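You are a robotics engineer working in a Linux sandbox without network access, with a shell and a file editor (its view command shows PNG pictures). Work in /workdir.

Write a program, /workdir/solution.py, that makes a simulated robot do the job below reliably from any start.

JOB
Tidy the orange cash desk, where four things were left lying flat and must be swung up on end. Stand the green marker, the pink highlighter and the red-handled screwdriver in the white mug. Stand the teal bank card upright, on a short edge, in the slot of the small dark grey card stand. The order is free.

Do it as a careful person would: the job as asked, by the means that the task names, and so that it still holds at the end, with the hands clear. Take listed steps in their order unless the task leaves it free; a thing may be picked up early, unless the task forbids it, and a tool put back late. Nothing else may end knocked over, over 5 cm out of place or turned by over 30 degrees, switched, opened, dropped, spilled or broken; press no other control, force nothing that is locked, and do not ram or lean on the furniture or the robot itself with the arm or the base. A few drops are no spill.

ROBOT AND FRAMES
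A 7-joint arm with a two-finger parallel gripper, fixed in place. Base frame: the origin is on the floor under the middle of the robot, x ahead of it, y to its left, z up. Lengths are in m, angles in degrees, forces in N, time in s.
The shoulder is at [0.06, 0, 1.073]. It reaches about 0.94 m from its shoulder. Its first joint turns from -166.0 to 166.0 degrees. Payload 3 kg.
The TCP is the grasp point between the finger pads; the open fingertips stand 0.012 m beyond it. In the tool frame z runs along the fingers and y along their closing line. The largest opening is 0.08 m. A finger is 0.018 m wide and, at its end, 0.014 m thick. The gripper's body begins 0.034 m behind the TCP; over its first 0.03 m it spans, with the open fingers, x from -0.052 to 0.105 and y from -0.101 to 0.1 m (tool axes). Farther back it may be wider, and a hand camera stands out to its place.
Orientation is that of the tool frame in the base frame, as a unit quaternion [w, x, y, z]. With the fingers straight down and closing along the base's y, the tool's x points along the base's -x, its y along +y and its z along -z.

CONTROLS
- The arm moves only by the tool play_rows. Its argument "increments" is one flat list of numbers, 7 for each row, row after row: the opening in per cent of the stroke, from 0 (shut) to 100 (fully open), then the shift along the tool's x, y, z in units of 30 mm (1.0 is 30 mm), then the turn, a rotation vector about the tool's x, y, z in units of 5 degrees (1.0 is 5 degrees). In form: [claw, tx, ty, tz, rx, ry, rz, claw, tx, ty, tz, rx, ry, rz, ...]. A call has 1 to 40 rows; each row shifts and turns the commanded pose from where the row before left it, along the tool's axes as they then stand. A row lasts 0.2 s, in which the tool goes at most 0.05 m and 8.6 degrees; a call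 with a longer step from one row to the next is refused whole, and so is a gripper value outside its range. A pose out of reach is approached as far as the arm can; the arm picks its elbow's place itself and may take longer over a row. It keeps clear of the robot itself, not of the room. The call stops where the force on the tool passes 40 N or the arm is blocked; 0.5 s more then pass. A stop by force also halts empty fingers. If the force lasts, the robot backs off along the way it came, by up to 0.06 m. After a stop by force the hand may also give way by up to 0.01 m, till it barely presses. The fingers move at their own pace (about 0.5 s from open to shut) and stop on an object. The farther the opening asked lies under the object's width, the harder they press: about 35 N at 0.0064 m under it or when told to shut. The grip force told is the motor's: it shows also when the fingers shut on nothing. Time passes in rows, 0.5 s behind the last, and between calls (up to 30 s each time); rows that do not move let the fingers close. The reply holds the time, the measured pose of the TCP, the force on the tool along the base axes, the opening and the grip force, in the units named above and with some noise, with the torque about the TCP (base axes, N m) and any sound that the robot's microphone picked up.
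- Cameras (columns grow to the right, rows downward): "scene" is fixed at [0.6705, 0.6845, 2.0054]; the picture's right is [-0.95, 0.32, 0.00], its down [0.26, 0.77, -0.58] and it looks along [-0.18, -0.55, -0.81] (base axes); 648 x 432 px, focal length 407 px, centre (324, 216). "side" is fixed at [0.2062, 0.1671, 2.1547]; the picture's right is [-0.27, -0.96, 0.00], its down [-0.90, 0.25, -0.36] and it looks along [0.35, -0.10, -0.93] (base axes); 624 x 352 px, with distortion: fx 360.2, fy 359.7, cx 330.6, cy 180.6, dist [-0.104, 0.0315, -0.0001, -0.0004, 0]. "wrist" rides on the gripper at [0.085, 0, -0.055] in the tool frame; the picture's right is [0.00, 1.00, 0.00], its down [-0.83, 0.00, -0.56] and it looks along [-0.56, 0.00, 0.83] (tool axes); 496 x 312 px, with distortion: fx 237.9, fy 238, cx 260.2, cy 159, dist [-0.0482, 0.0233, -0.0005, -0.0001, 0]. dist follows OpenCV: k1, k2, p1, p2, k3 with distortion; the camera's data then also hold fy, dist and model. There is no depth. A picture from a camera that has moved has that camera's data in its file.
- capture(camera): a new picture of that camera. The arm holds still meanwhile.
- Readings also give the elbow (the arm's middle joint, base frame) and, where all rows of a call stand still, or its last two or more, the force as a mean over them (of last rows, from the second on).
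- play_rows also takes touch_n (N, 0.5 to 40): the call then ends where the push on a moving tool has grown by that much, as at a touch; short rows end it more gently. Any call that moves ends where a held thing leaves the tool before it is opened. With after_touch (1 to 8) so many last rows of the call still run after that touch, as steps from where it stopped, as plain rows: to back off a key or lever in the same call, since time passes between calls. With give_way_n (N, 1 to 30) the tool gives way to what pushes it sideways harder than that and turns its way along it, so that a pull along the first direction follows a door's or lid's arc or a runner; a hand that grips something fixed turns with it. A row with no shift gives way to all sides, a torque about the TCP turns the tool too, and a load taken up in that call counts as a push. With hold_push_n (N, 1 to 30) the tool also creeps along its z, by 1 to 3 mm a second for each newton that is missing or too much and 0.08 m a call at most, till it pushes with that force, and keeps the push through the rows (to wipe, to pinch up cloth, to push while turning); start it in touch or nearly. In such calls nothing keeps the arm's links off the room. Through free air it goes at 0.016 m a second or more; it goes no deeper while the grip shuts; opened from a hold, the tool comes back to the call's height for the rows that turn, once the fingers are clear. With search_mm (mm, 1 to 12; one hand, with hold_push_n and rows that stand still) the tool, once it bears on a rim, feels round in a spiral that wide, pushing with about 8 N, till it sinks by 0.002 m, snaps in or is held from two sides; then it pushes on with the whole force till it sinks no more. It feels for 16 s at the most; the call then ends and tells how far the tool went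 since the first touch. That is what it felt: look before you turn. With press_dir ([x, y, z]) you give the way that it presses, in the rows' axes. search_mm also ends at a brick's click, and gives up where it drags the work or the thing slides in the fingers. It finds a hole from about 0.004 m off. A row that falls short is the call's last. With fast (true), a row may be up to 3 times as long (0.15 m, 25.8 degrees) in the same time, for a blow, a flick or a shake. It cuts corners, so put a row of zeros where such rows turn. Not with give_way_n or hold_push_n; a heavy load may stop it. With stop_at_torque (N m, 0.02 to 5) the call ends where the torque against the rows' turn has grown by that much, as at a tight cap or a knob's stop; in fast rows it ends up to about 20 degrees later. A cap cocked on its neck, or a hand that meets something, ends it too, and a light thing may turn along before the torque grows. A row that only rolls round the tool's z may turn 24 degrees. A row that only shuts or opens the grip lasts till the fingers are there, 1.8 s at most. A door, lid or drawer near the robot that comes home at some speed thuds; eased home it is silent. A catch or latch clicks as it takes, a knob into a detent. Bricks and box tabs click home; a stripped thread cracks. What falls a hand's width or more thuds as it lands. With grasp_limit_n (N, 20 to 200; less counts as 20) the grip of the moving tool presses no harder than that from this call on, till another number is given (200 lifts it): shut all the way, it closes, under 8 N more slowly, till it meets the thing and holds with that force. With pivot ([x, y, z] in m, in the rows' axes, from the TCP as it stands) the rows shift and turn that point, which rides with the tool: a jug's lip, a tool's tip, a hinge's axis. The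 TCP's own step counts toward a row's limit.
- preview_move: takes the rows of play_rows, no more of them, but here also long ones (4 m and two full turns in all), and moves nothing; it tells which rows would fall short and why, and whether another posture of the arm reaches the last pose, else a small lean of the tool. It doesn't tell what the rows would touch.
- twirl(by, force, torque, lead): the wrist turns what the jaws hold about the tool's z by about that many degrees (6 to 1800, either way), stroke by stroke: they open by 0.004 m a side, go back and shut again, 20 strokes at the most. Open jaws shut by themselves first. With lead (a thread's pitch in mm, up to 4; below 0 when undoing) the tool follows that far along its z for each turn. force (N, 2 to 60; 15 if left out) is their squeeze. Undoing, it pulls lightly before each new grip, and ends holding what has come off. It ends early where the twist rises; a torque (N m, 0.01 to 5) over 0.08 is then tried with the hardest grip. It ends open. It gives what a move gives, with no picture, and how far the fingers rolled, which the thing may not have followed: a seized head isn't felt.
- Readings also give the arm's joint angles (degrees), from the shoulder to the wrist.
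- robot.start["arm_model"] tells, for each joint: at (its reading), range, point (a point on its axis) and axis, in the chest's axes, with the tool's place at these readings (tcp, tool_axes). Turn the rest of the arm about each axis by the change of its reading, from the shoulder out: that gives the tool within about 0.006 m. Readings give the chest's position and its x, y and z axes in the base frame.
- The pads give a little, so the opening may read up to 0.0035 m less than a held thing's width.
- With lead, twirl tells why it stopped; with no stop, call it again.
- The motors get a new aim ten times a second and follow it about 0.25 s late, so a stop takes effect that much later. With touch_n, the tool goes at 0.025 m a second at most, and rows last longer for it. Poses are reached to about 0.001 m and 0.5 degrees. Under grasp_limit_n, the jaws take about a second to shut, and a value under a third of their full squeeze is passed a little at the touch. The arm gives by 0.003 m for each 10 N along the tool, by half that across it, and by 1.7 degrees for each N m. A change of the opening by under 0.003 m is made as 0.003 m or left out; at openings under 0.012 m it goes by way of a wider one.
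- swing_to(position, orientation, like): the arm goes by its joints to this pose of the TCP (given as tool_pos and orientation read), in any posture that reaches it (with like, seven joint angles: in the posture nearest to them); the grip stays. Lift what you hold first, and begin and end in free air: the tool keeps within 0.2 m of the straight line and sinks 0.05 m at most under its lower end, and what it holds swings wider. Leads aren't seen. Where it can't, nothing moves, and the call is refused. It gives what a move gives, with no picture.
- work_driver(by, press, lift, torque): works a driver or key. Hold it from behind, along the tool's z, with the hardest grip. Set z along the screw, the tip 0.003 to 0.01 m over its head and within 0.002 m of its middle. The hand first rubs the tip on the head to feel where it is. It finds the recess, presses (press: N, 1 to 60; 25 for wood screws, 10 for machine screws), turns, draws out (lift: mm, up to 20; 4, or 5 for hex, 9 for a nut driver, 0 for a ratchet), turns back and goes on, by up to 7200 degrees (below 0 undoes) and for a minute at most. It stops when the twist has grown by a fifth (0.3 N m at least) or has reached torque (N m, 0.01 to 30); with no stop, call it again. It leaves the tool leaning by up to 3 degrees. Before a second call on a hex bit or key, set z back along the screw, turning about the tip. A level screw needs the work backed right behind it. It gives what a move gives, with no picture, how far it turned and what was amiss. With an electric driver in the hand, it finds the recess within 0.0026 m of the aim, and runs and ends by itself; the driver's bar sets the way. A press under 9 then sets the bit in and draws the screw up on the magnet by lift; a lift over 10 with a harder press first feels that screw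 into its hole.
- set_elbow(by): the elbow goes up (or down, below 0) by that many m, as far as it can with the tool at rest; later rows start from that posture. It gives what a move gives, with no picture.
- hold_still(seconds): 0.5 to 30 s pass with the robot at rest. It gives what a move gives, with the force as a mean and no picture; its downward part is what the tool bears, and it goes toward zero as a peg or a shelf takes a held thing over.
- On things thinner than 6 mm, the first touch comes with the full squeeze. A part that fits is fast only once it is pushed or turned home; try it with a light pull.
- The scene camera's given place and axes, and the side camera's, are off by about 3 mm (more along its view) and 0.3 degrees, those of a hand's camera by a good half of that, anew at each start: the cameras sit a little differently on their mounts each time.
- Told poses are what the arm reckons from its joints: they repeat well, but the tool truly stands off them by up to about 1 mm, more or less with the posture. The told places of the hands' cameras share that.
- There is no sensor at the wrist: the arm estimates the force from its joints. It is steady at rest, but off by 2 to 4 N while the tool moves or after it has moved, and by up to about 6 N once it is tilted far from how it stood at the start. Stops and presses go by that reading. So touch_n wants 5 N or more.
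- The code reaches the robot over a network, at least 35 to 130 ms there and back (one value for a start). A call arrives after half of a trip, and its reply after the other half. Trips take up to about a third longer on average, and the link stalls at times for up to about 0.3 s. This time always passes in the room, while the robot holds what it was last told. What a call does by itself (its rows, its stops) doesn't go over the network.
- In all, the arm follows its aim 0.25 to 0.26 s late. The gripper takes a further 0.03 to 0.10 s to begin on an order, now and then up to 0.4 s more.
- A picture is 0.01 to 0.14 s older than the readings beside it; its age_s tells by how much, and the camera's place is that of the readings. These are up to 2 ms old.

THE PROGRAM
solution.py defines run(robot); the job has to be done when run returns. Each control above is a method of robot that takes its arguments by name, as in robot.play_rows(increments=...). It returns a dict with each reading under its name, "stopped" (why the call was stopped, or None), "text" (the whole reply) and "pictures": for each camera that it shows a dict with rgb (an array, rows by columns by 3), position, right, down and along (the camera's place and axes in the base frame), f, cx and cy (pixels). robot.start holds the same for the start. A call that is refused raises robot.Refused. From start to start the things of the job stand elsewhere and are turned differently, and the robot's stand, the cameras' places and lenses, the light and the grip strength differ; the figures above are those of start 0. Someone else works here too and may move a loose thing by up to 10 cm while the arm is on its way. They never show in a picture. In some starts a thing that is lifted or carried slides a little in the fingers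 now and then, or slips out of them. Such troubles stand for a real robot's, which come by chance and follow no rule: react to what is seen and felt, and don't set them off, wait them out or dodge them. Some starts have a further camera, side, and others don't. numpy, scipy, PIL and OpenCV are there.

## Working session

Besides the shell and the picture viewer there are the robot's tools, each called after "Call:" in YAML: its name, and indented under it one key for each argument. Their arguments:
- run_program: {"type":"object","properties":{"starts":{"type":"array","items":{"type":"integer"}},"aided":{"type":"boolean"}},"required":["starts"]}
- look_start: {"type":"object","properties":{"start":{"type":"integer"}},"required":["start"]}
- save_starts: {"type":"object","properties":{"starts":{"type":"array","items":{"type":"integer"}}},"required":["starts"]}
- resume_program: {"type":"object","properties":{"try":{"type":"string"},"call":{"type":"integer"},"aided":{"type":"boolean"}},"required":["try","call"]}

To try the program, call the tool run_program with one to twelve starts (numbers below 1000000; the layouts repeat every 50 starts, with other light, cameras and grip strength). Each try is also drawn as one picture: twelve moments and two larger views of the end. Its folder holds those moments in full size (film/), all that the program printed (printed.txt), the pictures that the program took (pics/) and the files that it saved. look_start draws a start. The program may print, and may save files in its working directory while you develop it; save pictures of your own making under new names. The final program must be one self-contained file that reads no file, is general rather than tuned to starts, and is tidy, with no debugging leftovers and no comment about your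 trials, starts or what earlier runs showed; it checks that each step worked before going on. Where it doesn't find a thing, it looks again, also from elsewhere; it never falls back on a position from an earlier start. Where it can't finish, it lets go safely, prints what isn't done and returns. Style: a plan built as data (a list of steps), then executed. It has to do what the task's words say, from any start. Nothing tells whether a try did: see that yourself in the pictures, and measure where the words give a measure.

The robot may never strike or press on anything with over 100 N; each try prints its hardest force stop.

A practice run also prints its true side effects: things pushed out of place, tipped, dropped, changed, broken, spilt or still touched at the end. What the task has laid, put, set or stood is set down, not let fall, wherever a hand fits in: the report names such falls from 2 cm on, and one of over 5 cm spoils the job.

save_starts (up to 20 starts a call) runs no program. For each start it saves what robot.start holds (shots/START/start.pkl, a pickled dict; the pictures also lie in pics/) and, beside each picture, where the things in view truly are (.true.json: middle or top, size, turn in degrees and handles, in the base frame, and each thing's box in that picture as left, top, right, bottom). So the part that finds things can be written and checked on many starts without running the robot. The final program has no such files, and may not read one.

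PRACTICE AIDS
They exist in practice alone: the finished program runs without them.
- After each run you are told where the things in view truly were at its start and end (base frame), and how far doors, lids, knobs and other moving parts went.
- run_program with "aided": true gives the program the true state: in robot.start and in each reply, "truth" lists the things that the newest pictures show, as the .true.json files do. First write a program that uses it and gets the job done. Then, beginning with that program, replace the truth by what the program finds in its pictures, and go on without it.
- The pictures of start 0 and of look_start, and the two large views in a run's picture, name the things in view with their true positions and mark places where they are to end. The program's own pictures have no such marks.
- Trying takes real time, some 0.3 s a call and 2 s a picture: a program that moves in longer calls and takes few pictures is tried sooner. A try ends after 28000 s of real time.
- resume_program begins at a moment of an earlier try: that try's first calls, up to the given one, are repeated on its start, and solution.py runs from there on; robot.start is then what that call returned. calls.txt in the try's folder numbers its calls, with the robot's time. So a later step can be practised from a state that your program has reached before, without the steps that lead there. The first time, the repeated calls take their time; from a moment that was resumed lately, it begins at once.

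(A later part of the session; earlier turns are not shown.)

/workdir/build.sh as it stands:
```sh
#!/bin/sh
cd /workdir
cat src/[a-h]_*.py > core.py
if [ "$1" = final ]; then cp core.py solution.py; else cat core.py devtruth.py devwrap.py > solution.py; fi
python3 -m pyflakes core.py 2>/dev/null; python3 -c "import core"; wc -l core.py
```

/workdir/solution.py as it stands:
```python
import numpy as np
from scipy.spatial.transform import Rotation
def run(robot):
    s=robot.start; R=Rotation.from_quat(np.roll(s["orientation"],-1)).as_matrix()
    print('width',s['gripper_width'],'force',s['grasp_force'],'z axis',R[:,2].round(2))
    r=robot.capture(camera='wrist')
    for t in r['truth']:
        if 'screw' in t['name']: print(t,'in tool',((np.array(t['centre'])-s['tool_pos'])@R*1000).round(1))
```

Call:
resume_program:
  try: "049_start164"
  call: 175
  aided: true

```text
start 164: the program ran to its end; ended at 251 s after 1 calls; force stops 0; side effects: bench driver cross is still touched; picture: runs/054_start164/film.png
truly, at the start (base frame, m): marker pen middle [0.509, 0.332, 1.119], turned 163.0 degrees; mug middle [0.549, 0.501, 1.157], turned -156.0 degrees; highlighter middle [0.701, 0.122, 1.118], turned -110.0 degrees; cross screwdriver middle [0.559, 0.095, 1.117], turned -90.0 degrees; bank card middle [0.387, 0.335, 1.11], turned -90.0 degrees; payment card stand first well top [0.45, -0.155, 1.122], turned -90.0 degrees; card terminal enter key middle [0.397, -0.031, 1.153], slid to -0.0 (shut 0.0, open 0.003); card terminal zero key middle [0.397, -0.005, 1.153], slid to -0.0 (shut 0.0, open 0.003); card terminal nine key middle [0.423, -0.031, 1.153], slid to -0.0 (shut 0.0, open 0.003); card terminal clear key middle [0.397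, 0.021, 1.153], slid to -0.0 (shut 0.0, open 0.003); card terminal eight key middle [0.423, -0.005, 1.153], slid to -0.0 (shut 0.0, open 0.003); card terminal six key middle [0.449, -0.031, 1.153], slid to -0.0 (shut 0.0, open 0.003); card terminal seven key middle [0.423, 0.021, 1.153], slid to -0.0 (shut 0.0, open 0.003); card terminal five key middle [0.449, -0.005, 1.153], slid to -0.0 (shut 0.0, open 0.003); card terminal four key middle [0.449, 0.021, 1.153], slid to -0.0 (shut 0.0, open 0.003); card terminal three key middle [0.475, -0.031, 1.153], slid to -0.0 (shut 0.0, open 0.003)
truly, at the end (base frame, m): marker pen middle [0.56, 0.533, 1.185], turned -58.0 degrees; mug middle [0.549, 0.501, 1.157], turned -156.0 degrees; highlighter middle [0.588, 0.505, 1.178], turned -37.0 degrees; cross screwdriver middle [0.56, 0.114, 1.117], turned -83.0 degrees; bank card middle [0.387, 0.335, 1.11], turned -90.0 degrees; payment card stand first well top [0.45, -0.155, 1.122], turned -90.0 degrees; card terminal one key middle [0.475, 0.021, 1.153], slid to -0.0 (shut 0.0, open 0.003); card terminal four key middle [0.449, 0.021, 1.153], slid to -0.0 (shut 0.0, open 0.003); card terminal middle [0.48, -0.005, 1.141], turned -90.0 degrees; card terminal two key middle [0.475, -0.005, 1.153], slid to -0.0 (shut 0.0, open 0.003); card terminal seven key middle [0.423, 0.021, 1.153], slid to -0.0 (shut 0.0, open 0.003); card terminal five key middle [0.449, -0.005, 1.153], slid to -0.0 (shut 0.0, open 0.003); card terminal clear key middle [0.397, 0.021, 1.153], slid to -0.0 (shut 0.0, open 0.003); card terminal eight key middle [0.423, -0.005, 1.153], slid to -0.0 (shut 0.0, open 0.003); card terminal three key middle [0.475, -0.031, 1.153], slid to -0.0 (shut 0.0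, open 0.003); card terminal six key middle [0.449, -0.031, 1.153], slid to -0.0 (shut 0.0, open 0.003)
truly, parts that move: card terminal enter key slides from 0 (shut) to 3 (open) mm: -0 at the start, -0 to -0 on the way, -0 at the end; card terminal zero key slides from 0 (shut) to 3 (open) mm: -0 at the start, -0 to -0 on the way, -0 at the end; card terminal nine key slides from 0 (shut) to 3 (open) mm: -0 at the start, -0 to -0 on the way, -0 at the end; card terminal clear key slides from 0 (shut) to 3 (open) mm: -0 at the start, -0 to -0 on the way, -0 at the end; card terminal eight key slides from 0 (shut) to 3 (open) mm: -0 at the start, -0 to -0 on the way, -0 at the end; card terminal six key slides from 0 (shut) to 3 (open) mm: -0 at the start, -0 to -0 on the way, -0 at the end; card terminal seven key slides from 0 (shut) to 3 (open) mm: -0 at the start, -0 to -0 on the way, -0 at the end; card terminal five key slides from 0 (shut) to 3 (open) mm: -0 at the start, -0 to -0 on the way, -0 at the end
width 0.0126 force 40.8 z axis [ 0.17  0.02 -0.98]
{'name': 'cross screwdriver', 'centre': [0.56, 0.114, 1.117], 'size': [0.015, 0.015, 0.143], 'yaw': -83.0, 'tilt': 90, 'foot_top_z': [1.109, 1.125]} in tool [-50.6   0.3  16.6]
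```

Call:
resume_program:
  try: "049_start164"
  call: 217
  aided: true

```text
start 164: the program ran to its end; ended at 304 s after 1 calls; force stops 0; side effects: none; picture: runs/055_start164/film.png
truly, at the start (base frame, m): marker pen middle [0.509, 0.332, 1.119], turned 163.0 degrees; mug middle [0.549, 0.501, 1.157], turned -156.0 degrees; highlighter middle [0.701, 0.122, 1.118], turned -110.0 degrees; cross screwdriver middle [0.559, 0.095, 1.117], turned -90.0 degrees; bank card middle [0.387, 0.335, 1.11], turned -90.0 degrees; payment card stand first well top [0.45, -0.155, 1.122], turned -90.0 degrees; card terminal enter key middle [0.397, -0.031, 1.153], slid to -0.0 (shut 0.0, open 0.003); card terminal zero key middle [0.397, -0.005, 1.153], slid to -0.0 (shut 0.0, open 0.003); card terminal nine key middle [0.423, -0.031, 1.153], slid to -0.0 (shut 0.0, open 0.003); card terminal clear key middle [0.397, 0.021, 1.153], slid to -0.0 (shut 0.0, open 0.003); card terminal eight key middle [0.423, -0.005, 1.153], slid to -0.0 (shut 0.0, open 0.003); card terminal six key middle [0.449, -0.031, 1.153], slid to -0.0 (shut 0.0, open 0.003); card terminal seven key middle [0.423, 0.021, 1.153], slid to -0.0 (shut 0.0, open 0.003); card terminal five key middle [0.449, -0.005, 1.153], slid to -0.0 (shut 0.0, open 0.003); card terminal four key middle [0.449, 0.021, 1.153], slid to -0.0 (shut 0.0, open 0.003); card terminal three key middle [0.475, -0.031, 1.153], slid to -0.0 (shut 0.0, open 0.003)
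truly, at the end (base frame, m): marker pen middle [0.56, 0.533, 1.185], turned -58.0 degrees; mug middle [0.549, 0.501, 1.157], turned -156.0 degrees; highlighter middle [0.588, 0.505, 1.178], turned -37.0 degrees; cross screwdriver middle [0.681, -0.068, 1.117], turned 109.0 degrees; bank card middle [0.387, 0.335, 1.11], turned -90.0 degrees; payment card stand first well top [0.45, -0.155, 1.122], turned -90.0 degrees; card terminal one key middle [0.475, 0.021, 1.153], slid to -0.0 (shut 0.0, open 0.003); card terminal middle [0.48, -0.005, 1.141], turned -90.0 degrees; card terminal two key middle [0.475, -0.005, 1.153], slid to -0.0 (shut 0.0, open 0.003); card terminal four key middle [0.449, 0.021, 1.153], slid to -0.0 (shut 0.0, open 0.003); card terminal three key middle [0.475, -0.031, 1.153], slid to -0.0 (shut 0.0, open 0.003); card terminal five key middle [0.449, -0.005, 1.153], slid to -0.0 (shut 0.0, open 0.003); card terminal seven key middle [0.423, 0.021, 1.153], slid to -0.0 (shut 0.0, open 0.003); card terminal six key middle [0.449, -0.031, 1.153], slid to -0.0 (shut 0.0, open 0.003); card terminal eight key middle [0.423, -0.005, 1.153], slid to -0.0 (shut 0.0, open 0.003); card terminal nine key middle [0.423, -0.031, 1.153], slid to -0.0 (shut 0.0, open 0.003)
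truly, parts that move: card terminal enter key slides from 0 (shut) to 3 (open) mm: -0 at the start, -0 to -0 on the way, -0 at the end; card terminal zero key slides from 0 (shut) to 3 (open) mm: -0 at the start, -0 to -0 on the way, -0 at the end; card terminal nine key slides from 0 (shut) to 3 (open) mm: -0 at the start, -0 to -0 on the way, -0 at the end; card terminal clear key slides from 0 (shut) to 3 (open) mm: -0 at the start, -0 to -0 on the way, -0 at the end; card terminal eight key slides from 0 (shut) to 3 (open) mm: -0 at the start, -0 to -0 on the way, -0 at the end; card terminal six key slides from 0 (shut) to 3 (open) mm: -0 at the start, -0 to -0 on the way, -0 at the end; card terminal seven key slides from 0 (shut) to 3 (open) mm: -0 at the start, -0 to -0 on the way, -0 at the end; card terminal five key slides from 0 (shut) to 3 (open) mm: -0 at the start, -0 to -0 on the way, -0 at the end
width 0.0 force 27.6 z axis [ 0.02  0.01 -1.  ]
{'name': 'cross screwdriver', 'centre': [0.681, -0.068, 1.117], 'size': [0.015, 0.015, 0.143], 'yaw': 109.0, 'tilt': 90, 'foot_top_z': [1.106, 1.128]} in tool [ -63.1 -158.     7.3]
```

```bash
cd /workdir && ./build.sh final && awk 'length>120' solution.py; grep -c -i -E "truth|pickle|imwrite" solution.py; diff solution.py runs/049_start150/solution.py; md5sum solution.py
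```

```text
1903 core.py
0
992c992
<     clearly = evidence(stick, views, found.pose) > evidence(stick, views, expected) + 0.25
---
>     clearly = evidence(stick, views, found.pose) > evidence(stick, views, expected) + 0.2
8b305c2e9a9d09d9099ea1b46fc61077  solution.py
```

Call:
run_program:
  starts: [40,41,42,43,44,45,46,47,48,49]

```text
start 40: the program ran to its end; ended at 350 s after 242 calls; force stops 0; side effects: none; picture: runs/056_start40/film.png
truly, at the start (base frame, m): marker pen middle [0.441, 0.273, 1.119], turned -30.0 degrees; mug middle [0.764, 0.434, 1.157], turned -74.0 degrees; highlighter middle [0.596, 0.427, 1.118], turned -121.0 degrees; cross screwdriver middle [0.609, 0.145, 1.117], turned -90.0 degrees; bank card middle [0.437, 0.385, 1.11], turned -90.0 degrees; payment card stand first well top [0.5, -0.105, 1.122], turned -90.0 degrees
truly, at the end (base frame, m): marker pen middle [0.779, 0.436, 1.185], turned -41.0 degrees; mug middle [0.764, 0.434, 1.157], turned -74.0 degrees; highlighter middle [0.756, 0.473, 1.178], turned 102.0 degrees; cross screwdriver middle [0.734, 0.446, 1.188], turned 104.0 degrees; bank card middle [0.502, -0.107, 1.165], turned 90.0 degrees; payment card stand first well top [0.5, -0.108, 1.122], turned -90.0 degrees; card terminal one key middle [0.525, 0.071, 1.153], slid to -0.0 (shut 0.0, open 0.003); card terminal four key middle [0.499, 0.071, 1.153], slid to -0.0 (shut 0.0, open 0.003); card terminal two key middle [0.525, 0.045, 1.153], slid to -0.0 (shut 0.0, open 0.003); card terminal middle [0.53, 0.045, 1.141], turned -90.0 degrees; card terminal seven key middle [0.473, 0.071, 1.153], slid to -0.0 (shut 0.0, open 0.003); card terminal five key middle [0.499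, 0.045, 1.153], slid to -0.0 (shut 0.0, open 0.003); card terminal three key middle [0.525, 0.019, 1.153], slid to -0.0 (shut 0.0, open 0.003); card terminal clear key middle [0.447, 0.071, 1.153], slid to -0.0 (shut 0.0, open 0.003); card terminal eight key middle [0.473, 0.045, 1.153], slid to -0.0 (shut 0.0, open 0.003); card terminal six key middle [0.499, 0.019, 1.153], slid to -0.0 (shut 0.0, open 0.003)
truly, parts that move: card terminal clear key slides from 0 (shut) to 3 (open) mm: -0 at the start, -0 to -0 on the way, -0 at the end; card terminal seven key slides from 0 (shut) to 3 (open) mm: -0 at the start, -0 to -0 on the way, -0 at the end; card terminal four key slides from 0 (shut) to 3 (open) mm: -0 at the start, -0 to -0 on the way, -0 at the end; card terminal one key slides from 0 (shut) to 3 (open) mm: -0 at the start, -0 to -0 on the way, -0 at the end; card terminal zero key slides from 0 (shut) to 3 (open) mm: -0 at the start, -0 to -0 on the way, -0 at the end; card terminal eight key slides from 0 (shut) to 3 (open) mm: -0 at the start, -0 to -0 on the way, -0 at the end; card terminal five key slides from 0 (shut) to 3 (open) mm: -0 at the start, -0 to -0 on the way, -0 at the end; card terminal two key slides from 0 (shut) to 3 (open) mm: -0 at the start, -0 to -0 on the way, -0 at the end
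All four things stand where they should.

start 41: the program ran to its end; ended at 484 s after 331 calls; force stops 0; side effects: none; picture: runs/056_start41/film.png
truly, at the start (base frame, m): marker pen middle [0.491, 0.429, 1.119], turned -105.0 degrees; mug middle [0.681, 0.503, 1.157], turned -67.0 degrees; highlighter middle [0.646, 0.304, 1.118], turned -93.0 degrees; cross screwdriver middle [0.559, 0.145, 1.117], turned -90.0 degrees; bank card middle [0.387, 0.385, 1.11], turned -90.0 degrees; payment card stand first well top [0.45, -0.105, 1.122], turned -90.0 degrees; card terminal enter key middle [0.397, 0.019, 1.153], slid to -0.0 (shut 0.0, open 0.003); card terminal zero key middle [0.397, 0.045, 1.153], slid to -0.0 (shut 0.0, open 0.003); card terminal clear key middle [0.397, 0.071, 1.153], slid to -0.0 (shut 0.0, open 0.003); card terminal nine key middle [0.423, 0.019, 1.153], slid to -0.0 (shut 0.0, open 0.003); card terminal eight key middle [0.423, 0.045, 1.153], slid to -0.0 (shut 0.0, open 0.003); card terminal seven key middle [0.423, 0.071, 1.153], slid to -0.0 (shut 0.0, open 0.003); card terminal six key middle [0.449, 0.019, 1.153], slid to -0.0 (shut 0.0, open 0.003); card terminal five key middle [0.449, 0.045, 1.153], slid to -0.0 (shut 0.0, open 0.003); card terminal four key middle [0.449, 0.071, 1.153], slid to -0.0 (shut 0.0, open 0.003); card terminal three key middle [0.475, 0.019, 1.153], slid to -0.0 (shut 0.0, open 0.003)
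truly, at the end (base frame, m): marker pen middle [0.682, 0.535, 1.183], turned 18.0 degrees; mug middle [0.679, 0.505, 1.157], turned -60.0 degrees; highlighter middle [0.693, 0.521, 1.178], turned -43.0 degrees; cross screwdriver middle [0.652, 0.5, 1.188], turned -44.0 degrees; bank card middle [0.452, -0.106, 1.165], turned 90.0 degrees; payment card stand first well top [0.45, -0.106, 1.122], turned -90.0 degrees
truly, parts that move: card terminal enter key slides from 0 (shut) to 3 (open) mm: -0 at the start, -0 to -0 on the way, -0 at the end; card terminal zero key slides from 0 (shut) to 3 (open) mm: -0 at the start, -0 to -0 on the way, -0 at the end; card terminal clear key slides from 0 (shut) to 3 (open) mm: -0 at the start, -0 to -0 on the way, -0 at the end; card terminal nine key slides from 0 (shut) to 3 (open) mm: -0 at the start, -0 to -0 on the way, -0 at the end; card terminal eight key slides from 0 (shut) to 3 (open) mm: -0 at the start, -0 to -0 on the way, -0 at the end; card terminal seven key slides from 0 (shut) to 3 (open) mm: -0 at the start, -0 to -0 on the way, -0 at the end; card terminal six key slides from 0 (shut) to 3 (open) mm: -0 at the start, -0 to -0 on the way, -0 at the end; card terminal five key slides from 0 (shut) to 3 (open) mm: -0 at the start, -0 to -0 on the way, -0 at the end
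green marker, pick_up: the green marker was moved
red-handled screwdriver, stand_in_mug: the move was cut short (stopped in row 4: the held thing left the tool; the commanded pose is now the measured one)
red-handled screwdriver, pick_up: the red-handled screwdriver slipped out of the fingers
All four things stand where they should.

start 42: the program ran to its end; ended at 383 s after 274 calls; force stops 0; side effects: none; picture: runs/056_start42/film.png
truly, at the start (base frame, m): marker pen middle [0.559, 0.352, 1.119], turned 86.0 degrees; mug middle [0.708, 0.333, 1.157], turned 96.0 degrees; highlighter middle [0.811, 0.267, 1.118], turned -111.0 degrees; cross screwdriver middle [0.609, 0.195, 1.117], turned -90.0 degrees; bank card middle [0.437, 0.435, 1.11], turned -90.0 degrees; payment card stand first well top [0.5, -0.055, 1.122], turned -90.0 degrees; card terminal clear key middle [0.447, 0.121, 1.153], slid to -0.0 (shut 0.0, open 0.003); card terminal zero key middle [0.447, 0.095, 1.153], slid to -0.0 (shut 0.0, open 0.003); card terminal seven key middle [0.473, 0.121, 1.153], slid to -0.0 (shut 0.0, open 0.003); card terminal eight key middle [0.473, 0.095, 1.153], slid to -0.0 (shut 0.0, open 0.003); card terminal enter key middle [0.447, 0.069, 1.153], slid to -0.0 (shut 0.0, open 0.003); card terminal four key middle [0.499, 0.121, 1.153], slid to -0.0 (shut 0.0, open 0.003); card terminal nine key middle [0.473, 0.069, 1.153], slid to -0.0 (shut 0.0, open 0.003); card terminal five key middle [0.499, 0.095, 1.153], slid to -0.0 (shut 0.0, open 0.003); card terminal one key middle [0.525, 0.121, 1.153], slid to -0.0 (shut 0.0, open 0.003); card terminal six key middle [0.499, 0.069, 1.153], slid to -0.0 (shut 0.0, open 0.003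)
truly, at the end (base frame, m): marker pen middle [0.716, 0.296, 1.183], turned -99.0 degrees; mug middle [0.708, 0.333, 1.157], turned 96.0 degrees; highlighter middle [0.705, 0.338, 1.178], turned -34.0 degrees; cross screwdriver middle [0.688, 0.31, 1.186], turned 105.0 degrees; bank card middle [0.499, -0.056, 1.165], turned 90.0 degrees; payment card stand first well top [0.5, -0.057, 1.122], turned -90.0 degrees; card terminal one key middle [0.525, 0.121, 1.153], slid to -0.0 (shut 0.0, open 0.003); card terminal two key middle [0.525, 0.095, 1.153], slid to -0.0 (shut 0.0, open 0.003); card terminal four key middle [0.499, 0.121, 1.153], slid to -0.0 (shut 0.0, open 0.003); card terminal middle [0.53, 0.095, 1.141], turned -90.0 degrees; card terminal three key middle [0.525, 0.069, 1.153], slid to -0.0 (shut 0.0, open 0.003); card terminal five key middle [0.499, 0.095, 1.153], slid to -0.0 (shut 0.0, open 0.003); card terminal seven key middle [0.473, 0.121, 1.153], slid to -0.0 (shut 0.0, open 0.003); card terminal six key middle [0.499, 0.069, 1.153], slid to -0.0 (shut 0.0, open 0.003); card terminal eight key middle [0.473, 0.095, 1.153], slid to -0.0 (shut 0.0, open 0.003); card terminal clear key middle [0.447, 0.121, 1.153], slid to -0.0 (shut 0.0, open 0.003)
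truly, parts that move: card terminal clear key slides from 0 (shut) to 3 (open) mm: -0 at the start, -0 to -0 on the way, -0 at the end; card terminal zero key slides from 0 (shut) to 3 (open) mm: -0 at the start, -0 to -0 on the way, -0 at the end; card terminal seven key slides from 0 (shut) to 3 (open) mm: -0 at the start, -0 to -0 on the way, -0 at the end; card terminal eight key slides from 0 (shut) to 3 (open) mm: -0 at the start, -0 to -0 on the way, -0 at the end; card terminal enter key slides from 0 (shut) to 3 (open) mm: -0 at the start, -0 to -0 on the way, -0 at the end; card terminal four key slides from 0 (shut) to 3 (open) mm: -0 at the start, -0 to -0 on the way, -0 at the end; card terminal nine key slides from 0 (shut) to 3 (open) mm: -0 at the start, -0 to -0 on the way, -0 at the end; card terminal five key slides from 0 (shut) to 3 (open) mm: -0 at the start, -0 to -0 on the way, -0 at the end
All four things stand where they should.

start 43: the program ran to its end; ended at 816 s after 581 calls; force stops 0; side effects: none; picture: runs/056_start43/film.png
truly, at the start (base frame, m): marker pen middle [0.551, 0.322, 1.119], turned 77.0 degrees; mug middle [0.724, 0.575, 1.157], turned 59.0 degrees; highlighter middle [0.7, 0.291, 1.118], turned 47.0 degrees; cross screwdriver middle [0.609, 0.195, 1.117], turned -90.0 degrees; bank card middle [0.437, 0.435, 1.11], turned -90.0 degrees; payment card stand first well top [0.5, -0.055, 1.122], turned -90.0 degrees; card terminal clear key middle [0.447, 0.121, 1.153], slid to -0.0 (shut 0.0, open 0.003); card terminal zero key middle [0.447, 0.095, 1.153], slid to -0.0 (shut 0.0, open 0.003); card terminal seven key middle [0.473, 0.121, 1.153], slid to -0.0 (shut 0.0, open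 0.003); card terminal enter key middle [0.447, 0.069, 1.153], slid to -0.0 (shut 0.0, open 0.003); card terminal eight key middle [0.473, 0.095, 1.153], slid to -0.0 (shut 0.0, open 0.003); card terminal four key middle [0.499, 0.121, 1.153], slid to -0.0 (shut 0.0, open 0.003); card terminal nine key middle [0.473, 0.069, 1.153], slid to -0.0 (shut 0.0, open 0.003)
truly, at the end (base frame, m): marker pen middle [0.726, 0.54, 1.184], turned -96.0 degrees; mug middle [0.724, 0.575, 1.157], turned 59.0 degrees; highlighter middle [0.698, 0.577, 1.178], turned -36.0 degrees; cross screwdriver middle [0.696, 0.546, 1.186], turned -35.0 degrees; bank card middle [0.5, -0.057, 1.165], turned -90.0 degrees; payment card stand first well top [0.5, -0.056, 1.122], turned -90.0 degrees
truly, parts that move: card terminal clear key slides from 0 (shut) to 3 (open) mm: -0 at the start, -0 to -0 on the way, -0 at the end; card terminal zero key slides from 0 (shut) to 3 (open) mm: -0 at the start, -0 to -0 on the way, -0 at the end; card terminal seven key slides from 0 (shut) to 3 (open) mm: -0 at the start, -0 to -0 on the way, -0 at the end; card terminal enter key slides from 0 (shut) to 3 (open) mm: -0 at the start, -0 to -0 on the way, -0 at the end; card terminal eight key slides from 0 (shut) to 3 (open) mm: -0 at the start, -0 to -0 on the way, -0 at the end; card terminal four key slides from 0 (shut) to 3 (open) mm: -0 at the start, -0 to -0 on the way, -0 at the end; card terminal nine key slides from 0 (shut) to 3 (open) mm: -0 at the start, -0 to -0 on the way, -0 at the end; card terminal five key slides from 0 (shut) to 3 (open) mm: -0 at the start, -0 to -0 on the way, -0 at the end
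red-handled screwdriver, pick_up: the red-handled screwdriver slipped out of the fingers
red-handled screwdriver, pick_up: something is in the way above the red-handled screwdriver
red-handled screwdriver, pick_up: something is in the way above the red-handled screwdriver
red-handled screwdriver, pick_up: something is in the way above the red-handled screwdriver
teal bank card, square_up: the move was cut short (stopped in row 3: the held thing left the tool; the commanded pose is now the measured one)
teal bank card, stand_in_slot: the move was cut short (stopped in row 4: the held thing left the tool; the commanded pose is now the measured one)
teal bank card, scoop_up: the hand did not get where it should (stopped in row 7: the held thing left the tool; the commanded pose is now the measured one)
All four things stand where they should.

start 44: the program ran to its end; ended at 382 s after 261 calls; force stops 0; side effects: none; picture: runs/056_start44/film.png
truly, at the start (base frame, m): marker pen middle [0.403, 0.29, 1.119], turned -53.0 degrees; mug middle [0.671, 0.429, 1.157], turned -99.0 degrees; highlighter middle [0.645, 0.288, 1.118], turned 63.0 degrees; cross screwdriver middle [0.559, 0.145, 1.117], turned -90.0 degrees; bank card middle [0.387, 0.385, 1.11], turned -90.0 degrees; payment card stand first well top [0.45, -0.105, 1.122], turned -90.0 degrees; card terminal clear key middle [0.397, 0.071, 1.153], slid to -0.0 (shut 0.0, open 0.003); card terminal seven key middle [0.423, 0.071, 1.153], slid to -0.0 (shut 0.0, open 0.003); card terminal four key middle [0.449, 0.071, 1.153], slid to -0.0 (shut 0.0, open 0.003); card terminal zero key middle [0.397, 0.045, 1.153], slid to -0.0 (shut 0.0, open 0.003); card terminal one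 key middle [0.475, 0.071, 1.153], slid to -0.0 (shut 0.0, open 0.003); card terminal eight key middle [0.423, 0.045, 1.153], slid to -0.0 (shut 0.0, open 0.003); card terminal five key middle [0.449, 0.045, 1.153], slid to -0.0 (shut 0.0, open 0.003); card terminal enter key middle [0.397, 0.019, 1.153], slid to -0.0 (shut 0.0, open 0.003); card terminal two key middle [0.475, 0.045, 1.153], slid to -0.0 (shut 0.0, open 0.003); card terminal nine key middle [0.423, 0.019, 1.153], slid to -0.0 (shut 0.0, open 0.003)
truly, at the end (base frame, m): marker pen middle [0.692, 0.434, 1.185], turned 144.0 degrees; mug middle [0.671, 0.429, 1.157], turned -99.0 degrees; highlighter middle [0.669, 0.47, 1.178], turned -79.0 degrees; cross screwdriver middle [0.648, 0.446, 1.188], turned 97.0 degrees; bank card middle [0.45, -0.107, 1.165], turned 90.0 degrees; payment card stand first well top [0.45, -0.108, 1.122], turned -90.0 degrees; card terminal one key middle [0.475, 0.071, 1.153], slid to -0.0 (shut 0.0, open 0.003); card terminal four key middle [0.449, 0.071, 1.153], slid to -0.0 (shut 0.0, open 0.003); card terminal two key middle [0.475, 0.045, 1.153], slid to -0.0 (shut 0.0, open 0.003); card terminal middle [0.48, 0.045, 1.141], turned -90.0 degrees; card terminal seven key middle [0.423, 0.071, 1.153], slid to -0.0 (shut 0.0, open 0.003); card terminal five key middle [0.449, 0.045, 1.153], slid to -0.0 (shut 0.0, open 0.003); card terminal three key middle [0.475, 0.019, 1.153], slid to -0.0 (shut 0.0, open 0.003); card terminal clear key middle [0.397, 0.071, 1.153], slid to -0.0 (shut 0.0, open 0.003); card terminal eight key middle [0.423, 0.045, 1.153], slid to -0.0 (shut 0.0, open 0.003); card terminal six key middle [0.449, 0.019, 1.153], slid to -0.0 (shut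 0.0, open 0.003)
truly, parts that move: card terminal clear key slides from 0 (shut) to 3 (open) mm: -0 at the start, -0 to -0 on the way, -0 at the end; card terminal seven key slides from 0 (shut) to 3 (open) mm: -0 at the start, -0 to -0 on the way, -0 at the end; card terminal four key slides from 0 (shut) to 3 (open) mm: -0 at the start, -0 to -0 on the way, -0 at the end; card terminal zero key slides from 0 (shut) to 3 (open) mm: -0 at the start, -0 to -0 on the way, -0 at the end; card terminal one key slides from 0 (shut) to 3 (open) mm: -0 at the start, -0 to -0 on the way, -0 at the end; card terminal eight key slides from 0 (shut) to 3 (open) mm: -0 at the start, -0 to -0 on the way, -0 at the end; card terminal five key slides from 0 (shut) to 3 (open) mm: -0 at the start, -0 to -0 on the way, -0 at the end; card terminal enter key slides from 0 (shut) to 3 (open) mm: -0 at the start, -0 to -0 on the way, -0 at the end
green marker, pick_up: the green marker was moved
All four things stand where they should.

start 45: the program ran to its end; ended at 383 s after 250 calls; force stops 0; side effects: none; picture: runs/056_start45/film.png
truly, at the start (base frame, m): marker pen middle [0.447, 0.365, 1.119], turned 162.0 degrees; mug middle [0.782, 0.379, 1.157], turned -6.0 degrees; highlighter middle [0.568, 0.406, 1.118], turned -71.0 degrees; cross screwdriver middle [0.609, 0.195, 1.117], turned -90.0 degrees; bank card middle [0.437, 0.435, 1.11], turned -90.0 degrees; payment card stand first well top [0.5, -0.055, 1.122], turned -90.0 degrees; card terminal enter key middle [0.447, 0.069, 1.153], slid to -0.0 (shut 0.0, open 0.003); card terminal zero key middle [0.447, 0.095, 1.153], slid to -0.0 (shut 0.0, open 0.003); card terminal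 clear key middle [0.447, 0.121, 1.153], slid to -0.0 (shut 0.0, open 0.003); card terminal nine key middle [0.473, 0.069, 1.153], slid to -0.0 (shut 0.0, open 0.003); card terminal eight key middle [0.473, 0.095, 1.153], slid to -0.0 (shut 0.0, open 0.003); card terminal seven key middle [0.473, 0.121, 1.153], slid to -0.0 (shut 0.0, open 0.003); card terminal six key middle [0.499, 0.069, 1.153], slid to -0.0 (shut 0.0, open 0.003); card terminal five key middle [0.499, 0.095, 1.153], slid to -0.0 (shut 0.0, open 0.003); card terminal four key middle [0.499, 0.121, 1.153], slid to -0.0 (shut 0.0, open 0.003); card terminal three key middle [0.525, 0.069, 1.153], slid to -0.0 (shut 0.0, open 0.003)
truly, at the end (base frame, m): marker pen middle [0.774, 0.361, 1.185], turned 120.0 degrees; mug middle [0.782, 0.379, 1.157], turned -6.0 degrees; highlighter middle [0.765, 0.404, 1.178], turned 94.0 degrees; cross screwdriver middle [0.738, 0.379, 1.188], turned 97.0 degrees; bank card middle [0.498, -0.056, 1.165], turned 90.0 degrees; payment card stand first well top [0.5, -0.057, 1.122], turned -90.0 degrees; card terminal one key middle [0.525, 0.121, 1.153], slid to -0.0 (shut 0.0, open 0.003); card terminal four key middle [0.499, 0.121, 1.153], slid to -0.0 (shut 0.0, open 0.003); card terminal two key middle [0.525, 0.095, 1.153], slid to -0.0 (shut 0.0, open 0.003); card terminal seven key middle [0.473, 0.121, 1.153], slid to -0.0 (shut 0.0, open 0.003); card terminal middle [0.53, 0.095, 1.141], turned -90.0 degrees; card terminal five key middle [0.499, 0.095, 1.153], slid to -0.0 (shut 0.0, open 0.003); card terminal clear key middle [0.447, 0.121, 1.153], slid to -0.0 (shut 0.0, open 0.003); card terminal eight key middle [0.473, 0.095, 1.153], slid to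 -0.0 (shut 0.0, open 0.003); card terminal three key middle [0.525, 0.069, 1.153], slid to -0.0 (shut 0.0, open 0.003); card terminal six key middle [0.499, 0.069, 1.153], slid to -0.0 (shut 0.0, open 0.003)
truly, parts that move: card terminal enter key slides from 0 (shut) to 3 (open) mm: -0 at the start, -0 to -0 on the way, -0 at the end; card terminal zero key slides from 0 (shut) to 3 (open) mm: -0 at the start, -0 to -0 on the way, -0 at the end; card terminal clear key slides from 0 (shut) to 3 (open) mm: -0 at the start, -0 to -0 on the way, -0 at the end; card terminal nine key slides from 0 (shut) to 3 (open) mm: -0 at the start, -0 to -0 on the way, -0 at the end; card terminal eight key slides from 0 (shut) to 3 (open) mm: -0 at the start, -0 to -0 on the way, -0 at the end; card terminal seven key slides from 0 (shut) to 3 (open) mm: -0 at the start, -0 to -0 on the way, -0 at the end; card terminal six key slides from 0 (shut) to 3 (open) mm: -0 at the start, -0 to -0 on the way, -0 at the end; card terminal five key slides from 0 (shut) to 3 (open) mm: -0 at the start, -0 to -0 on the way, -0 at the end
All four things stand where they should.

start 46: the program ran to its end; ended at 484 s after 339 calls; force stops 0; side effects: none; picture: runs/056_start46/film.png
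truly, at the start (base frame, m): marker pen middle [0.384, 0.318, 1.119], turned 120.0 degrees; mug middle [0.54, 0.663, 1.157], turned 73.0 degrees; highlighter middle [0.606, 0.261, 1.118], turned 174.0 degrees; cross screwdriver middle [0.559, 0.195, 1.117], turned -90.0 degrees; bank card middle [0.387, 0.435, 1.11], turned -90.0 degrees; payment card stand first well top [0.45, -0.055, 1.122], turned -90.0 degrees; card terminal clear key middle [0.397, 0.121, 1.153], slid to -0.0 (shut 0.0, open 0.003); card terminal seven key middle [0.423, 0.121, 1.153], slid to -0.0 (shut 0.0, open 0.003); card terminal zero key middle [0.397, 0.095, 1.153], slid to -0.0 (shut 0.0, open 0.003); card terminal four key middle [0.449, 0.121, 1.153], slid to -0.0 (shut 0.0, open 0.003); card terminal eight key middle [0.423, 0.095, 1.153], slid to -0.0 (shut 0.0, open 0.003); card terminal enter key middle [0.397, 0.069, 1.153], slid to -0.0 (shut 0.0, open 0.003); card terminal one key middle [0.475, 0.121, 1.153], slid to -0.0 (shut 0.0, open 0.003); card terminal five key middle [0.449, 0.095, 1.153], slid to -0.0 (shut 0.0, open 0.003); card terminal nine key middle [0.423, 0.069, 1.153], slid to -0.0 (shut 0.0, open 0.003); card terminal two key middle [0.475, 0.095, 1.153], slid to -0.0 (shut 0.0, open 0.003)
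truly, at the end (base frame, m): marker pen middle [0.559, 0.641, 1.185], turned -13.0 degrees; mug middle [0.54, 0.663, 1.157], turned 73.0 degrees; highlighter middle [0.523, 0.666, 1.178], turned 132.0 degrees; cross screwdriver middle [0.52, 0.625, 1.188], turned -27.0 degrees; bank card middle [0.448, -0.056, 1.165], turned -90.0 degrees; payment card stand first well top [0.449, -0.057, 1.122], turned -90.0 degrees
truly, parts that move: card terminal clear key slides from 0 (shut) to 3 (open) mm: -0 at the start, -0 to -0 on the way, -0 at the end; card terminal seven key slides from 0 (shut) to 3 (open) mm: -0 at the start, -0 to -0 on the way, -0 at the end; card terminal zero key slides from 0 (shut) to 3 (open) mm: -0 at the start, -0 to -0 on the way, -0 at the end; card terminal four key slides from 0 (shut) to 3 (open) mm: -0 at the start, -0 to -0 on the way, -0 at the end; card terminal eight key slides from 0 (shut) to 3 (open) mm: -0 at the start, -0 to -0 on the way, -0 at the end; card terminal enter key slides from 0 (shut) to 3 (open) mm: -0 at the start, -0 to -0 on the way, -0 at the end; card terminal one key slides from 0 (shut) to 3 (open) mm: -0 at the start, -0 to -0 on the way, -0 at the end; card terminal five key slides from 0 (shut) to 3 (open) mm: -0 at the start, -0 to -0 on the way, -0 at the end
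red-handled screwdriver, stand_in_mug: the move was cut short (stopped in row 6: the held thing left the tool; the commanded pose is now the measured one)
teal bank card, square_up: the move was cut short (stopped in row 4: the held thing left the tool; the commanded pose is now the measured one)
teal bank card, stand_in_slot: the card met something above the slot
All four things stand where they should.

start 47: the program ran to its end; ended at 370 s after 257 calls; force stops 0; side effects: none; picture: runs/056_start47/film.png
truly, at the start (base frame, m): marker pen middle [0.361, 0.326, 1.119], turned -113.0 degrees; mug middle [0.427, 0.546, 1.157], turned -26.0 degrees; highlighter middle [0.605, 0.276, 1.118], turned -72.0 degrees; cross screwdriver middle [0.559, 0.195, 1.117], turned -90.0 degrees; bank card middle [0.387, 0.435, 1.11], turned -90.0 degrees; payment card stand first well top [0.45, -0.055, 1.122], turned -90.0 degrees; card terminal zero key middle [0.397, 0.095, 1.153], slid to -0.0 (shut 0.0, open 0.003); card terminal enter key middle [0.397, 0.069, 1.153], slid to -0.0 (shut 0.0, open 0.003); card terminal clear key middle [0.397, 0.121, 1.153], slid to -0.0 (shut 0.0, open 0.003); card terminal eight key middle [0.423, 0.095, 1.153], slid to -0.0 (shut 0.0, open 0.003); card terminal nine key middle [0.423, 0.069, 1.153], slid to -0.0 (shut 0.0, open 0.003); card terminal seven key middle [0.423, 0.121, 1.153], slid to -0.0 (shut 0.0, open 0.003); card terminal five key middle [0.449, 0.095, 1.153], slid to -0.0 (shut 0.0, open 0.003); card terminal six key middle [0.449, 0.069, 1.153], slid to -0.0 (shut 0.0, open 0.003); card terminal four key middle [0.449, 0.121, 1.153], slid to -0.0 (shut 0.0, open 0.003); card terminal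 two key middle [0.475, 0.095, 1.153], slid to -0.0 (shut 0.0, open 0.003)
truly, at the end (base frame, m): marker pen middle [0.434, 0.551, 1.185], turned 171.0 degrees; mug middle [0.427, 0.546, 1.157], turned -26.0 degrees; highlighter middle [0.4, 0.574, 1.178], turned -66.0 degrees; cross screwdriver middle [0.391, 0.539, 1.188], turned 123.0 degrees; bank card middle [0.449, -0.054, 1.165], turned 90.0 degrees; payment card stand first well top [0.45, -0.054, 1.122], turned -90.0 degrees
truly, parts that move: card terminal zero key slides from 0 (shut) to 3 (open) mm: -0 at the start, -0 to -0 on the way, -0 at the end; card terminal enter key slides from 0 (shut) to 3 (open) mm: -0 at the start, -0 to -0 on the way, -0 at the end; card terminal clear key slides from 0 (shut) to 3 (open) mm: -0 at the start, -0 to -0 on the way, -0 at the end; card terminal eight key slides from 0 (shut) to 3 (open) mm: -0 at the start, -0 to -0 on the way, -0 at the end; card terminal nine key slides from 0 (shut) to 3 (open) mm: -0 at the start, -0 to -0 on the way, -0 at the end; card terminal seven key slides from 0 (shut) to 3 (open) mm: -0 at the start, -0 to -0 on the way, -0 at the end; card terminal five key slides from 0 (shut) to 3 (open) mm: -0 at the start, -0 to -0 on the way, -0 at the end; card terminal six key slides from 0 (shut) to 3 (open) mm: -0 at the start, -0 to -0 on the way, -0 at the end
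All four things stand where they should.

start 48: the program ran to its end; ended at 588 s after 384 calls; force stops 1, the hardest at 40 N; side effects: none; picture: runs/056_start48/film.png
truly, at the start (base frame, m): marker pen middle [0.438, 0.188, 1.119], turned 114.0 degrees; mug middle [0.736, 0.376, 1.157], turned -57.0 degrees; highlighter middle [0.771, 0.066, 1.118], turned -45.0 degrees; cross screwdriver middle [0.609, 0.095, 1.117], turned -90.0 degrees; bank card middle [0.437, 0.335, 1.11], turned -90.0 degrees; payment card stand first well top [0.5, -0.155, 1.122], turned -90.0 degrees; card terminal clear key middle [0.447, 0.021, 1.153], slid to -0.0 (shut 0.0, open 0.003); card terminal seven key middle [0.473, 0.021, 1.153], slid to -0.0 (shut 0.0, open 0.003); card terminal zero key middle [0.447, -0.005, 1.153], slid to -0.0 (shut 0.0, open 0.003); card terminal four key middle [0.499, 0.021, 1.153], slid to -0.0 (shut 0.0, open 0.003); card terminal eight key middle [0.473, -0.005, 1.153], slid to -0.0 (shut 0.0, open 0.003); card terminal one key middle [0.525, 0.021, 1.153], slid to -0.0 (shut 0.0, open 0.003); card terminal enter key middle [0.447, -0.031, 1.153], slid to -0.0 (shut 0.0, open 0.003); card terminal five key middle [0.499, -0.005, 1.153], slid to -0.0 (shut 0.0, open 0.003); card terminal nine key middle [0.473, -0.031, 1.153], slid to -0.0 (shut 0.0, open 0.003); card terminal two key middle [0.525, -0.005, 1.153], slid to -0.0 (shut 0.0, open 0.003)
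truly, at the end (base frame, m): marker pen middle [0.729, 0.371, 1.183], turned -108.0 degrees; mug middle [0.735, 0.376, 1.157], turned -58.0 degrees; highlighter middle [0.725, 0.415, 1.178], turned -86.0 degrees; cross screwdriver middle [0.7, 0.393, 1.188], turned 98.0 degrees; bank card middle [0.499, -0.157, 1.165], turned 90.0 degrees; payment card stand first well top [0.5, -0.157, 1.122], turned -90.0 degrees; card terminal one key middle [0.525, 0.021, 1.153], slid to -0.0 (shut 0.0, open 0.003); card terminal four key middle [0.499, 0.021, 1.153], slid to -0.0 (shut 0.0, open 0.003)
truly, parts that move: card terminal clear key slides from 0 (shut) to 3 (open) mm: -0 at the start, -0 to -0 on the way, -0 at the end; card terminal seven key slides from 0 (shut) to 3 (open) mm: -0 at the start, -0 to -0 on the way, -0 at the end; card terminal zero key slides from 0 (shut) to 3 (open) mm: -0 at the start, -0 to -0 on the way, -0 at the end; card terminal four key slides from 0 (shut) to 3 (open) mm: -0 at the start, -0 to -0 on the way, -0 at the end; card terminal eight key slides from 0 (shut) to 3 (open) mm: -0 at the start, -0 to -0 on the way, -0 at the end; card terminal one key slides from 0 (shut) to 3 (open) mm: -0 at the start, -0 to -0 on the way, -0 at the end; card terminal enter key slides from 0 (shut) to 3 (open) mm: -0 at the start, -0 to -0 on the way, -0 at the end; card terminal five key slides from 0 (shut) to 3 (open) mm: -0 at the start, -0 to -0 on the way, -0 at the end
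teal bank card, square_up: the move was cut short (stopped in row 4: the held thing left the tool; the commanded pose is now the measured one)
teal bank card, square_up: the move was cut short (stopped in row 4: the held thing left the tool; the commanded pose is now the measured one)
All four things stand where they should.

start 49: the program ran to its end; ended at 455 s after 300 calls; force stops 0; side effects: none; picture: runs/056_start49/film.png
truly, at the start (base frame, m): marker pen middle [0.242, 0.531, 1.119], turned 50.0 degrees; mug middle [0.161, 0.907, 1.157], turned 80.0 degrees; highlighter middle [0.354, 0.78, 1.118], turned 127.0 degrees; cross screwdriver middle [0.328, 0.533, 1.117], turned -45.0 degrees; bank card middle [0.037, 0.581, 1.11], turned -45.0 degrees; payment card stand first well top [0.428, 0.279, 1.122], turned -45.0 degrees; card terminal enter key middle [0.303, 0.33, 1.153], slid to -0.0 (shut 0.0, open 0.003); card terminal zero key middle [0.284, 0.348, 1.153], slid to -0.0 (shut 0.0, open 0.003); card terminal nine key middle [0.321, 0.348, 1.153], slid to -0.0 (shut 0.0, open 0.003); card terminal clear key middle [0.266, 0.366, 1.153], slid to -0.0 (shut 0.0, open 0.003); card terminal eight key middle [0.302, 0.366, 1.153], slid to -0.0 (shut 0.0, open 0.003); card terminal six key middle [0.339, 0.366, 1.153], slid to -0.0 (shut 0.0, open 0.003); card terminal seven key middle [0.284, 0.385, 1.153], slid to -0.0 (shut 0.0, open 0.003); card terminal five key middle [0.321, 0.385, 1.153], slid to -0.0 (shut 0.0, open 0.003); card terminal three key middle [0.358, 0.385, 1.153], slid to -0.0 (shut 0.0, open 0.003); card terminal four key middle [0.302, 0.403, 1.153], slid to -0.0 (shut 0.0, open 0.003)
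truly, at the end (base frame, m): marker pen middle [0.138, 0.888, 1.184], turned -174.0 degrees; mug middle [0.161, 0.907, 1.157], turned 80.0 degrees; highlighter middle [0.176, 0.875, 1.178], turned 130.0 degrees; cross screwdriver middle [0.154, 0.865, 1.186], turned 139.0 degrees; bank card middle [0.429, 0.281, 1.165], turned 135.0 degrees; payment card stand first well top [0.427, 0.28, 1.122], turned -45.0 degrees; card terminal one key middle [0.321, 0.422, 1.153], slid to -0.0 (shut 0.0, open 0.003)
truly, parts that move: card terminal enter key slides from 0 (shut) to 3 (open) mm: -0 at the start, -0 to -0 on the way, -0 at the end; card terminal zero key slides from 0 (shut) to 3 (open) mm: -0 at the start, -0 to -0 on the way, -0 at the end; card terminal nine key slides from 0 (shut) to 3 (open) mm: -0 at the start, -0 to -0 on the way, -0 at the end; card terminal clear key slides from 0 (shut) to 3 (open) mm: -0 at the start, -0 to -0 on the way, -0 at the end; card terminal eight key slides from 0 (shut) to 3 (open) mm: -0 at the start, -0 to -0 on the way, -0 at the end; card terminal six key slides from 0 (shut) to 3 (open) mm: -0 at the start, -0 to -0 on the way, -0 at the end; card terminal seven key slides from 0 (shut) to 3 (open) mm: -0 at the start, -0 to -0 on the way, -0 at the end; card terminal five key slides from 0 (shut) to 3 (open) mm: -0 at the start, -0 to -0 on the way, -0 at the end
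green marker, pick_up: the green marker is no longer where it was
All four things stand where they should.
```

```bash
cd /workdir && md5sum solution.py runs/056_start40/solution.py runs/056_start49/solution.py && python3 -m py_compile solution.py && grep -n -E "^(import|from) " solution.py; grep -c -i -E "truth|pickle|imwrite|[^_a-z]open\(" solution.py
python3 - <<'E'
import cv2, glob, numpy as np
rows=[]
for s in range(40,50):
    d=f'runs/056_start{s}'
    w=sorted(glob.glob(d+'/pics/*_wrist.png'))
    film=cv2.imread(d+'/film.png')[600:,:640]
    tiles=[cv2.resize(film,(384,240))]
    for p in (w[-4],w[-1]):
        im=cv2.imread(p)[20:220,170:350]
        tiles.append(cv2.resize(im,(216,240)))
    row=np.hstack(tiles); cv2.putText(row,str(s),(16,28),0,0.9,(0,255,255),2); rows.append(row)
cv2.imwrite('v/final_ten.png',np.vstack([np.hstack(rows[i:i+2]) for i in range(0,10,2)]))
E
for s in 40 41 42 43 44 45 46 47 48 49; do echo "$s lost-from-fingers: $(grep -c -E 'slipped out|left the tool' runs/056_start$s/printed.txt) touches: $(grep -c -E 'in the way|met something' runs/056_start$s/printed.txt)"; done
```

```text
8b305c2e9a9d09d9099ea1b46fc61077  solution.py
8b305c2e9a9d09d9099ea1b46fc61077  runs/056_start40/solution.py
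8b305c2e9a9d09d9099ea1b46fc61077  runs/056_start49/solution.py
2:from collections import Counter
3:from typing import Callable, NamedTuple
5:import cv2
6:import numpy as np
7:from scipy.sparse import csr_matrix
8:from scipy.sparse.csgraph import dijkstra
9:from scipy.spatial import cKDTree
10:from scipy.spatial.transform import Rotation
0
40 lost-from-fingers: 0 touches: 0
41 lost-from-fingers: 2 touches: 0
42 lost-from-fingers: 0 touches: 0
43 lost-from-fingers: 4 touches: 3
44 lost-from-fingers: 0 touches: 0
45 lost-from-fingers: 0 touches: 0
46 lost-from-fingers: 2 touches: 1
47 lost-from-fingers: 0 touches: 0
48 lost-from-fingers: 2 touches: 0
49 lost-from-fingers: 0 touches: 0
```

View /workdir/v/final_ten.png

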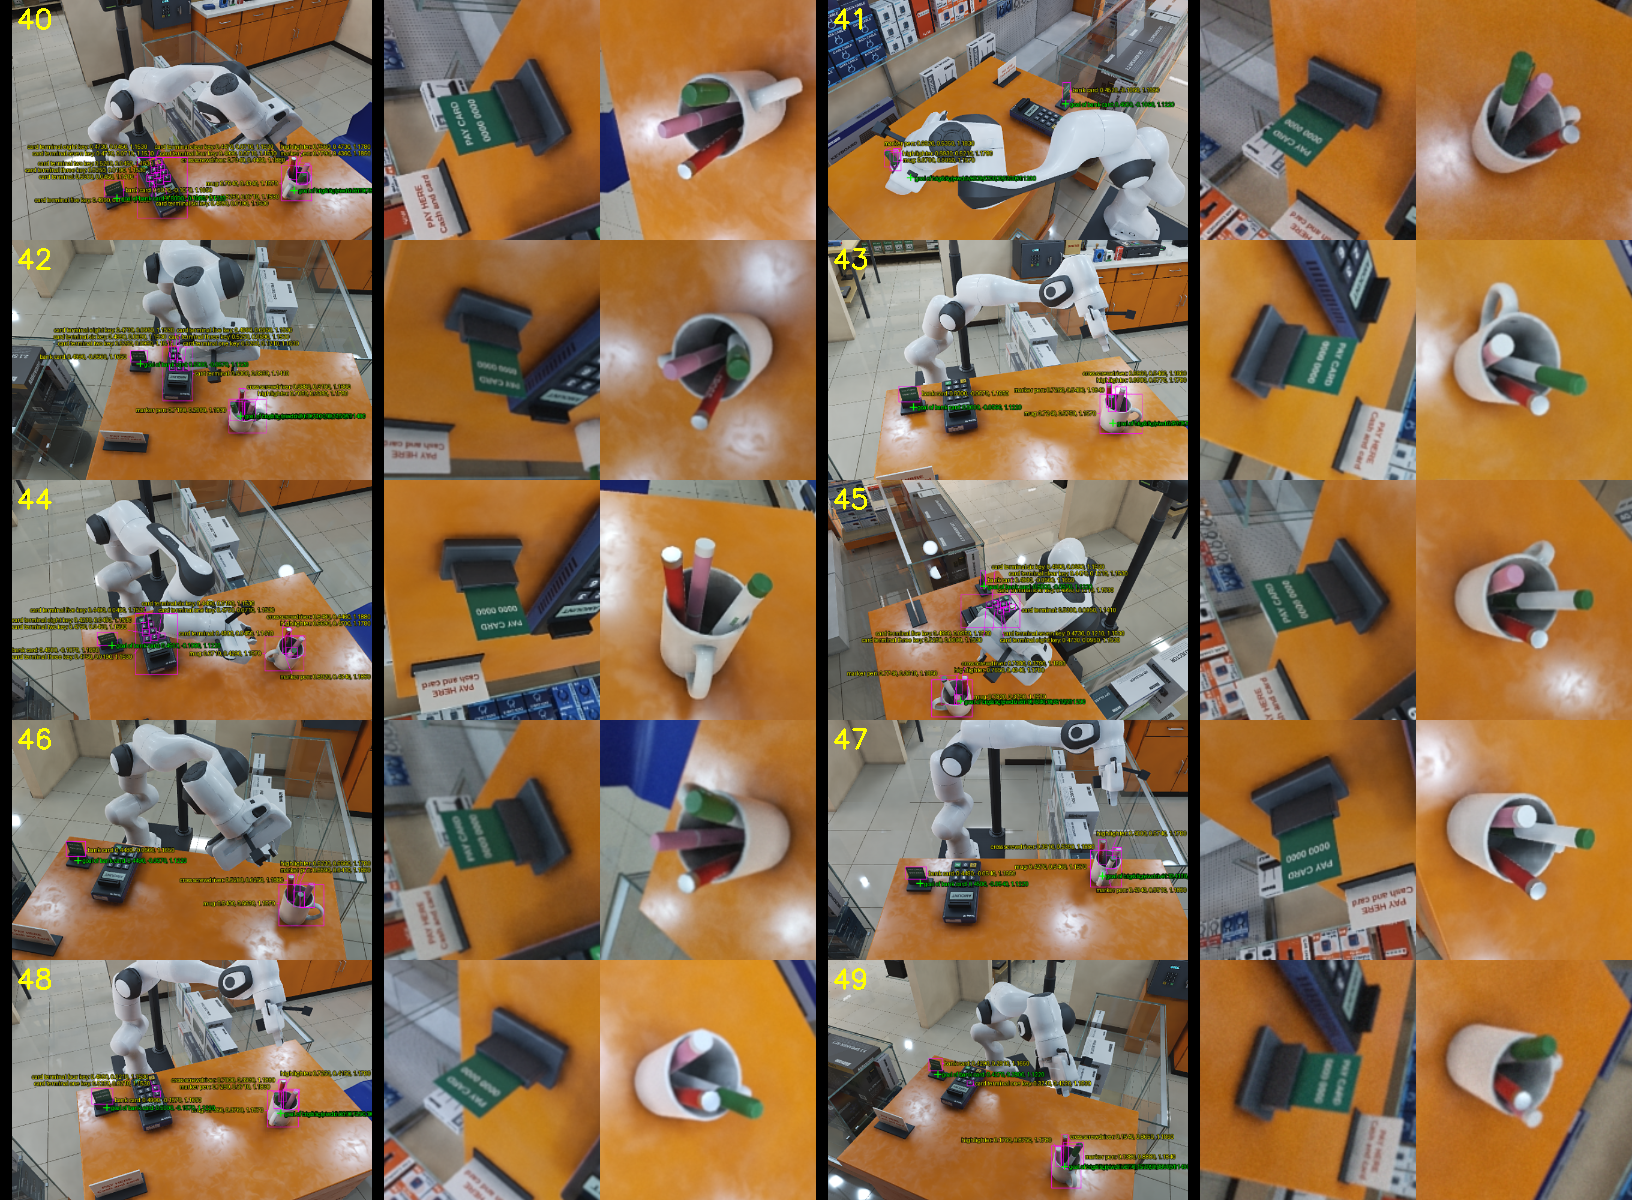

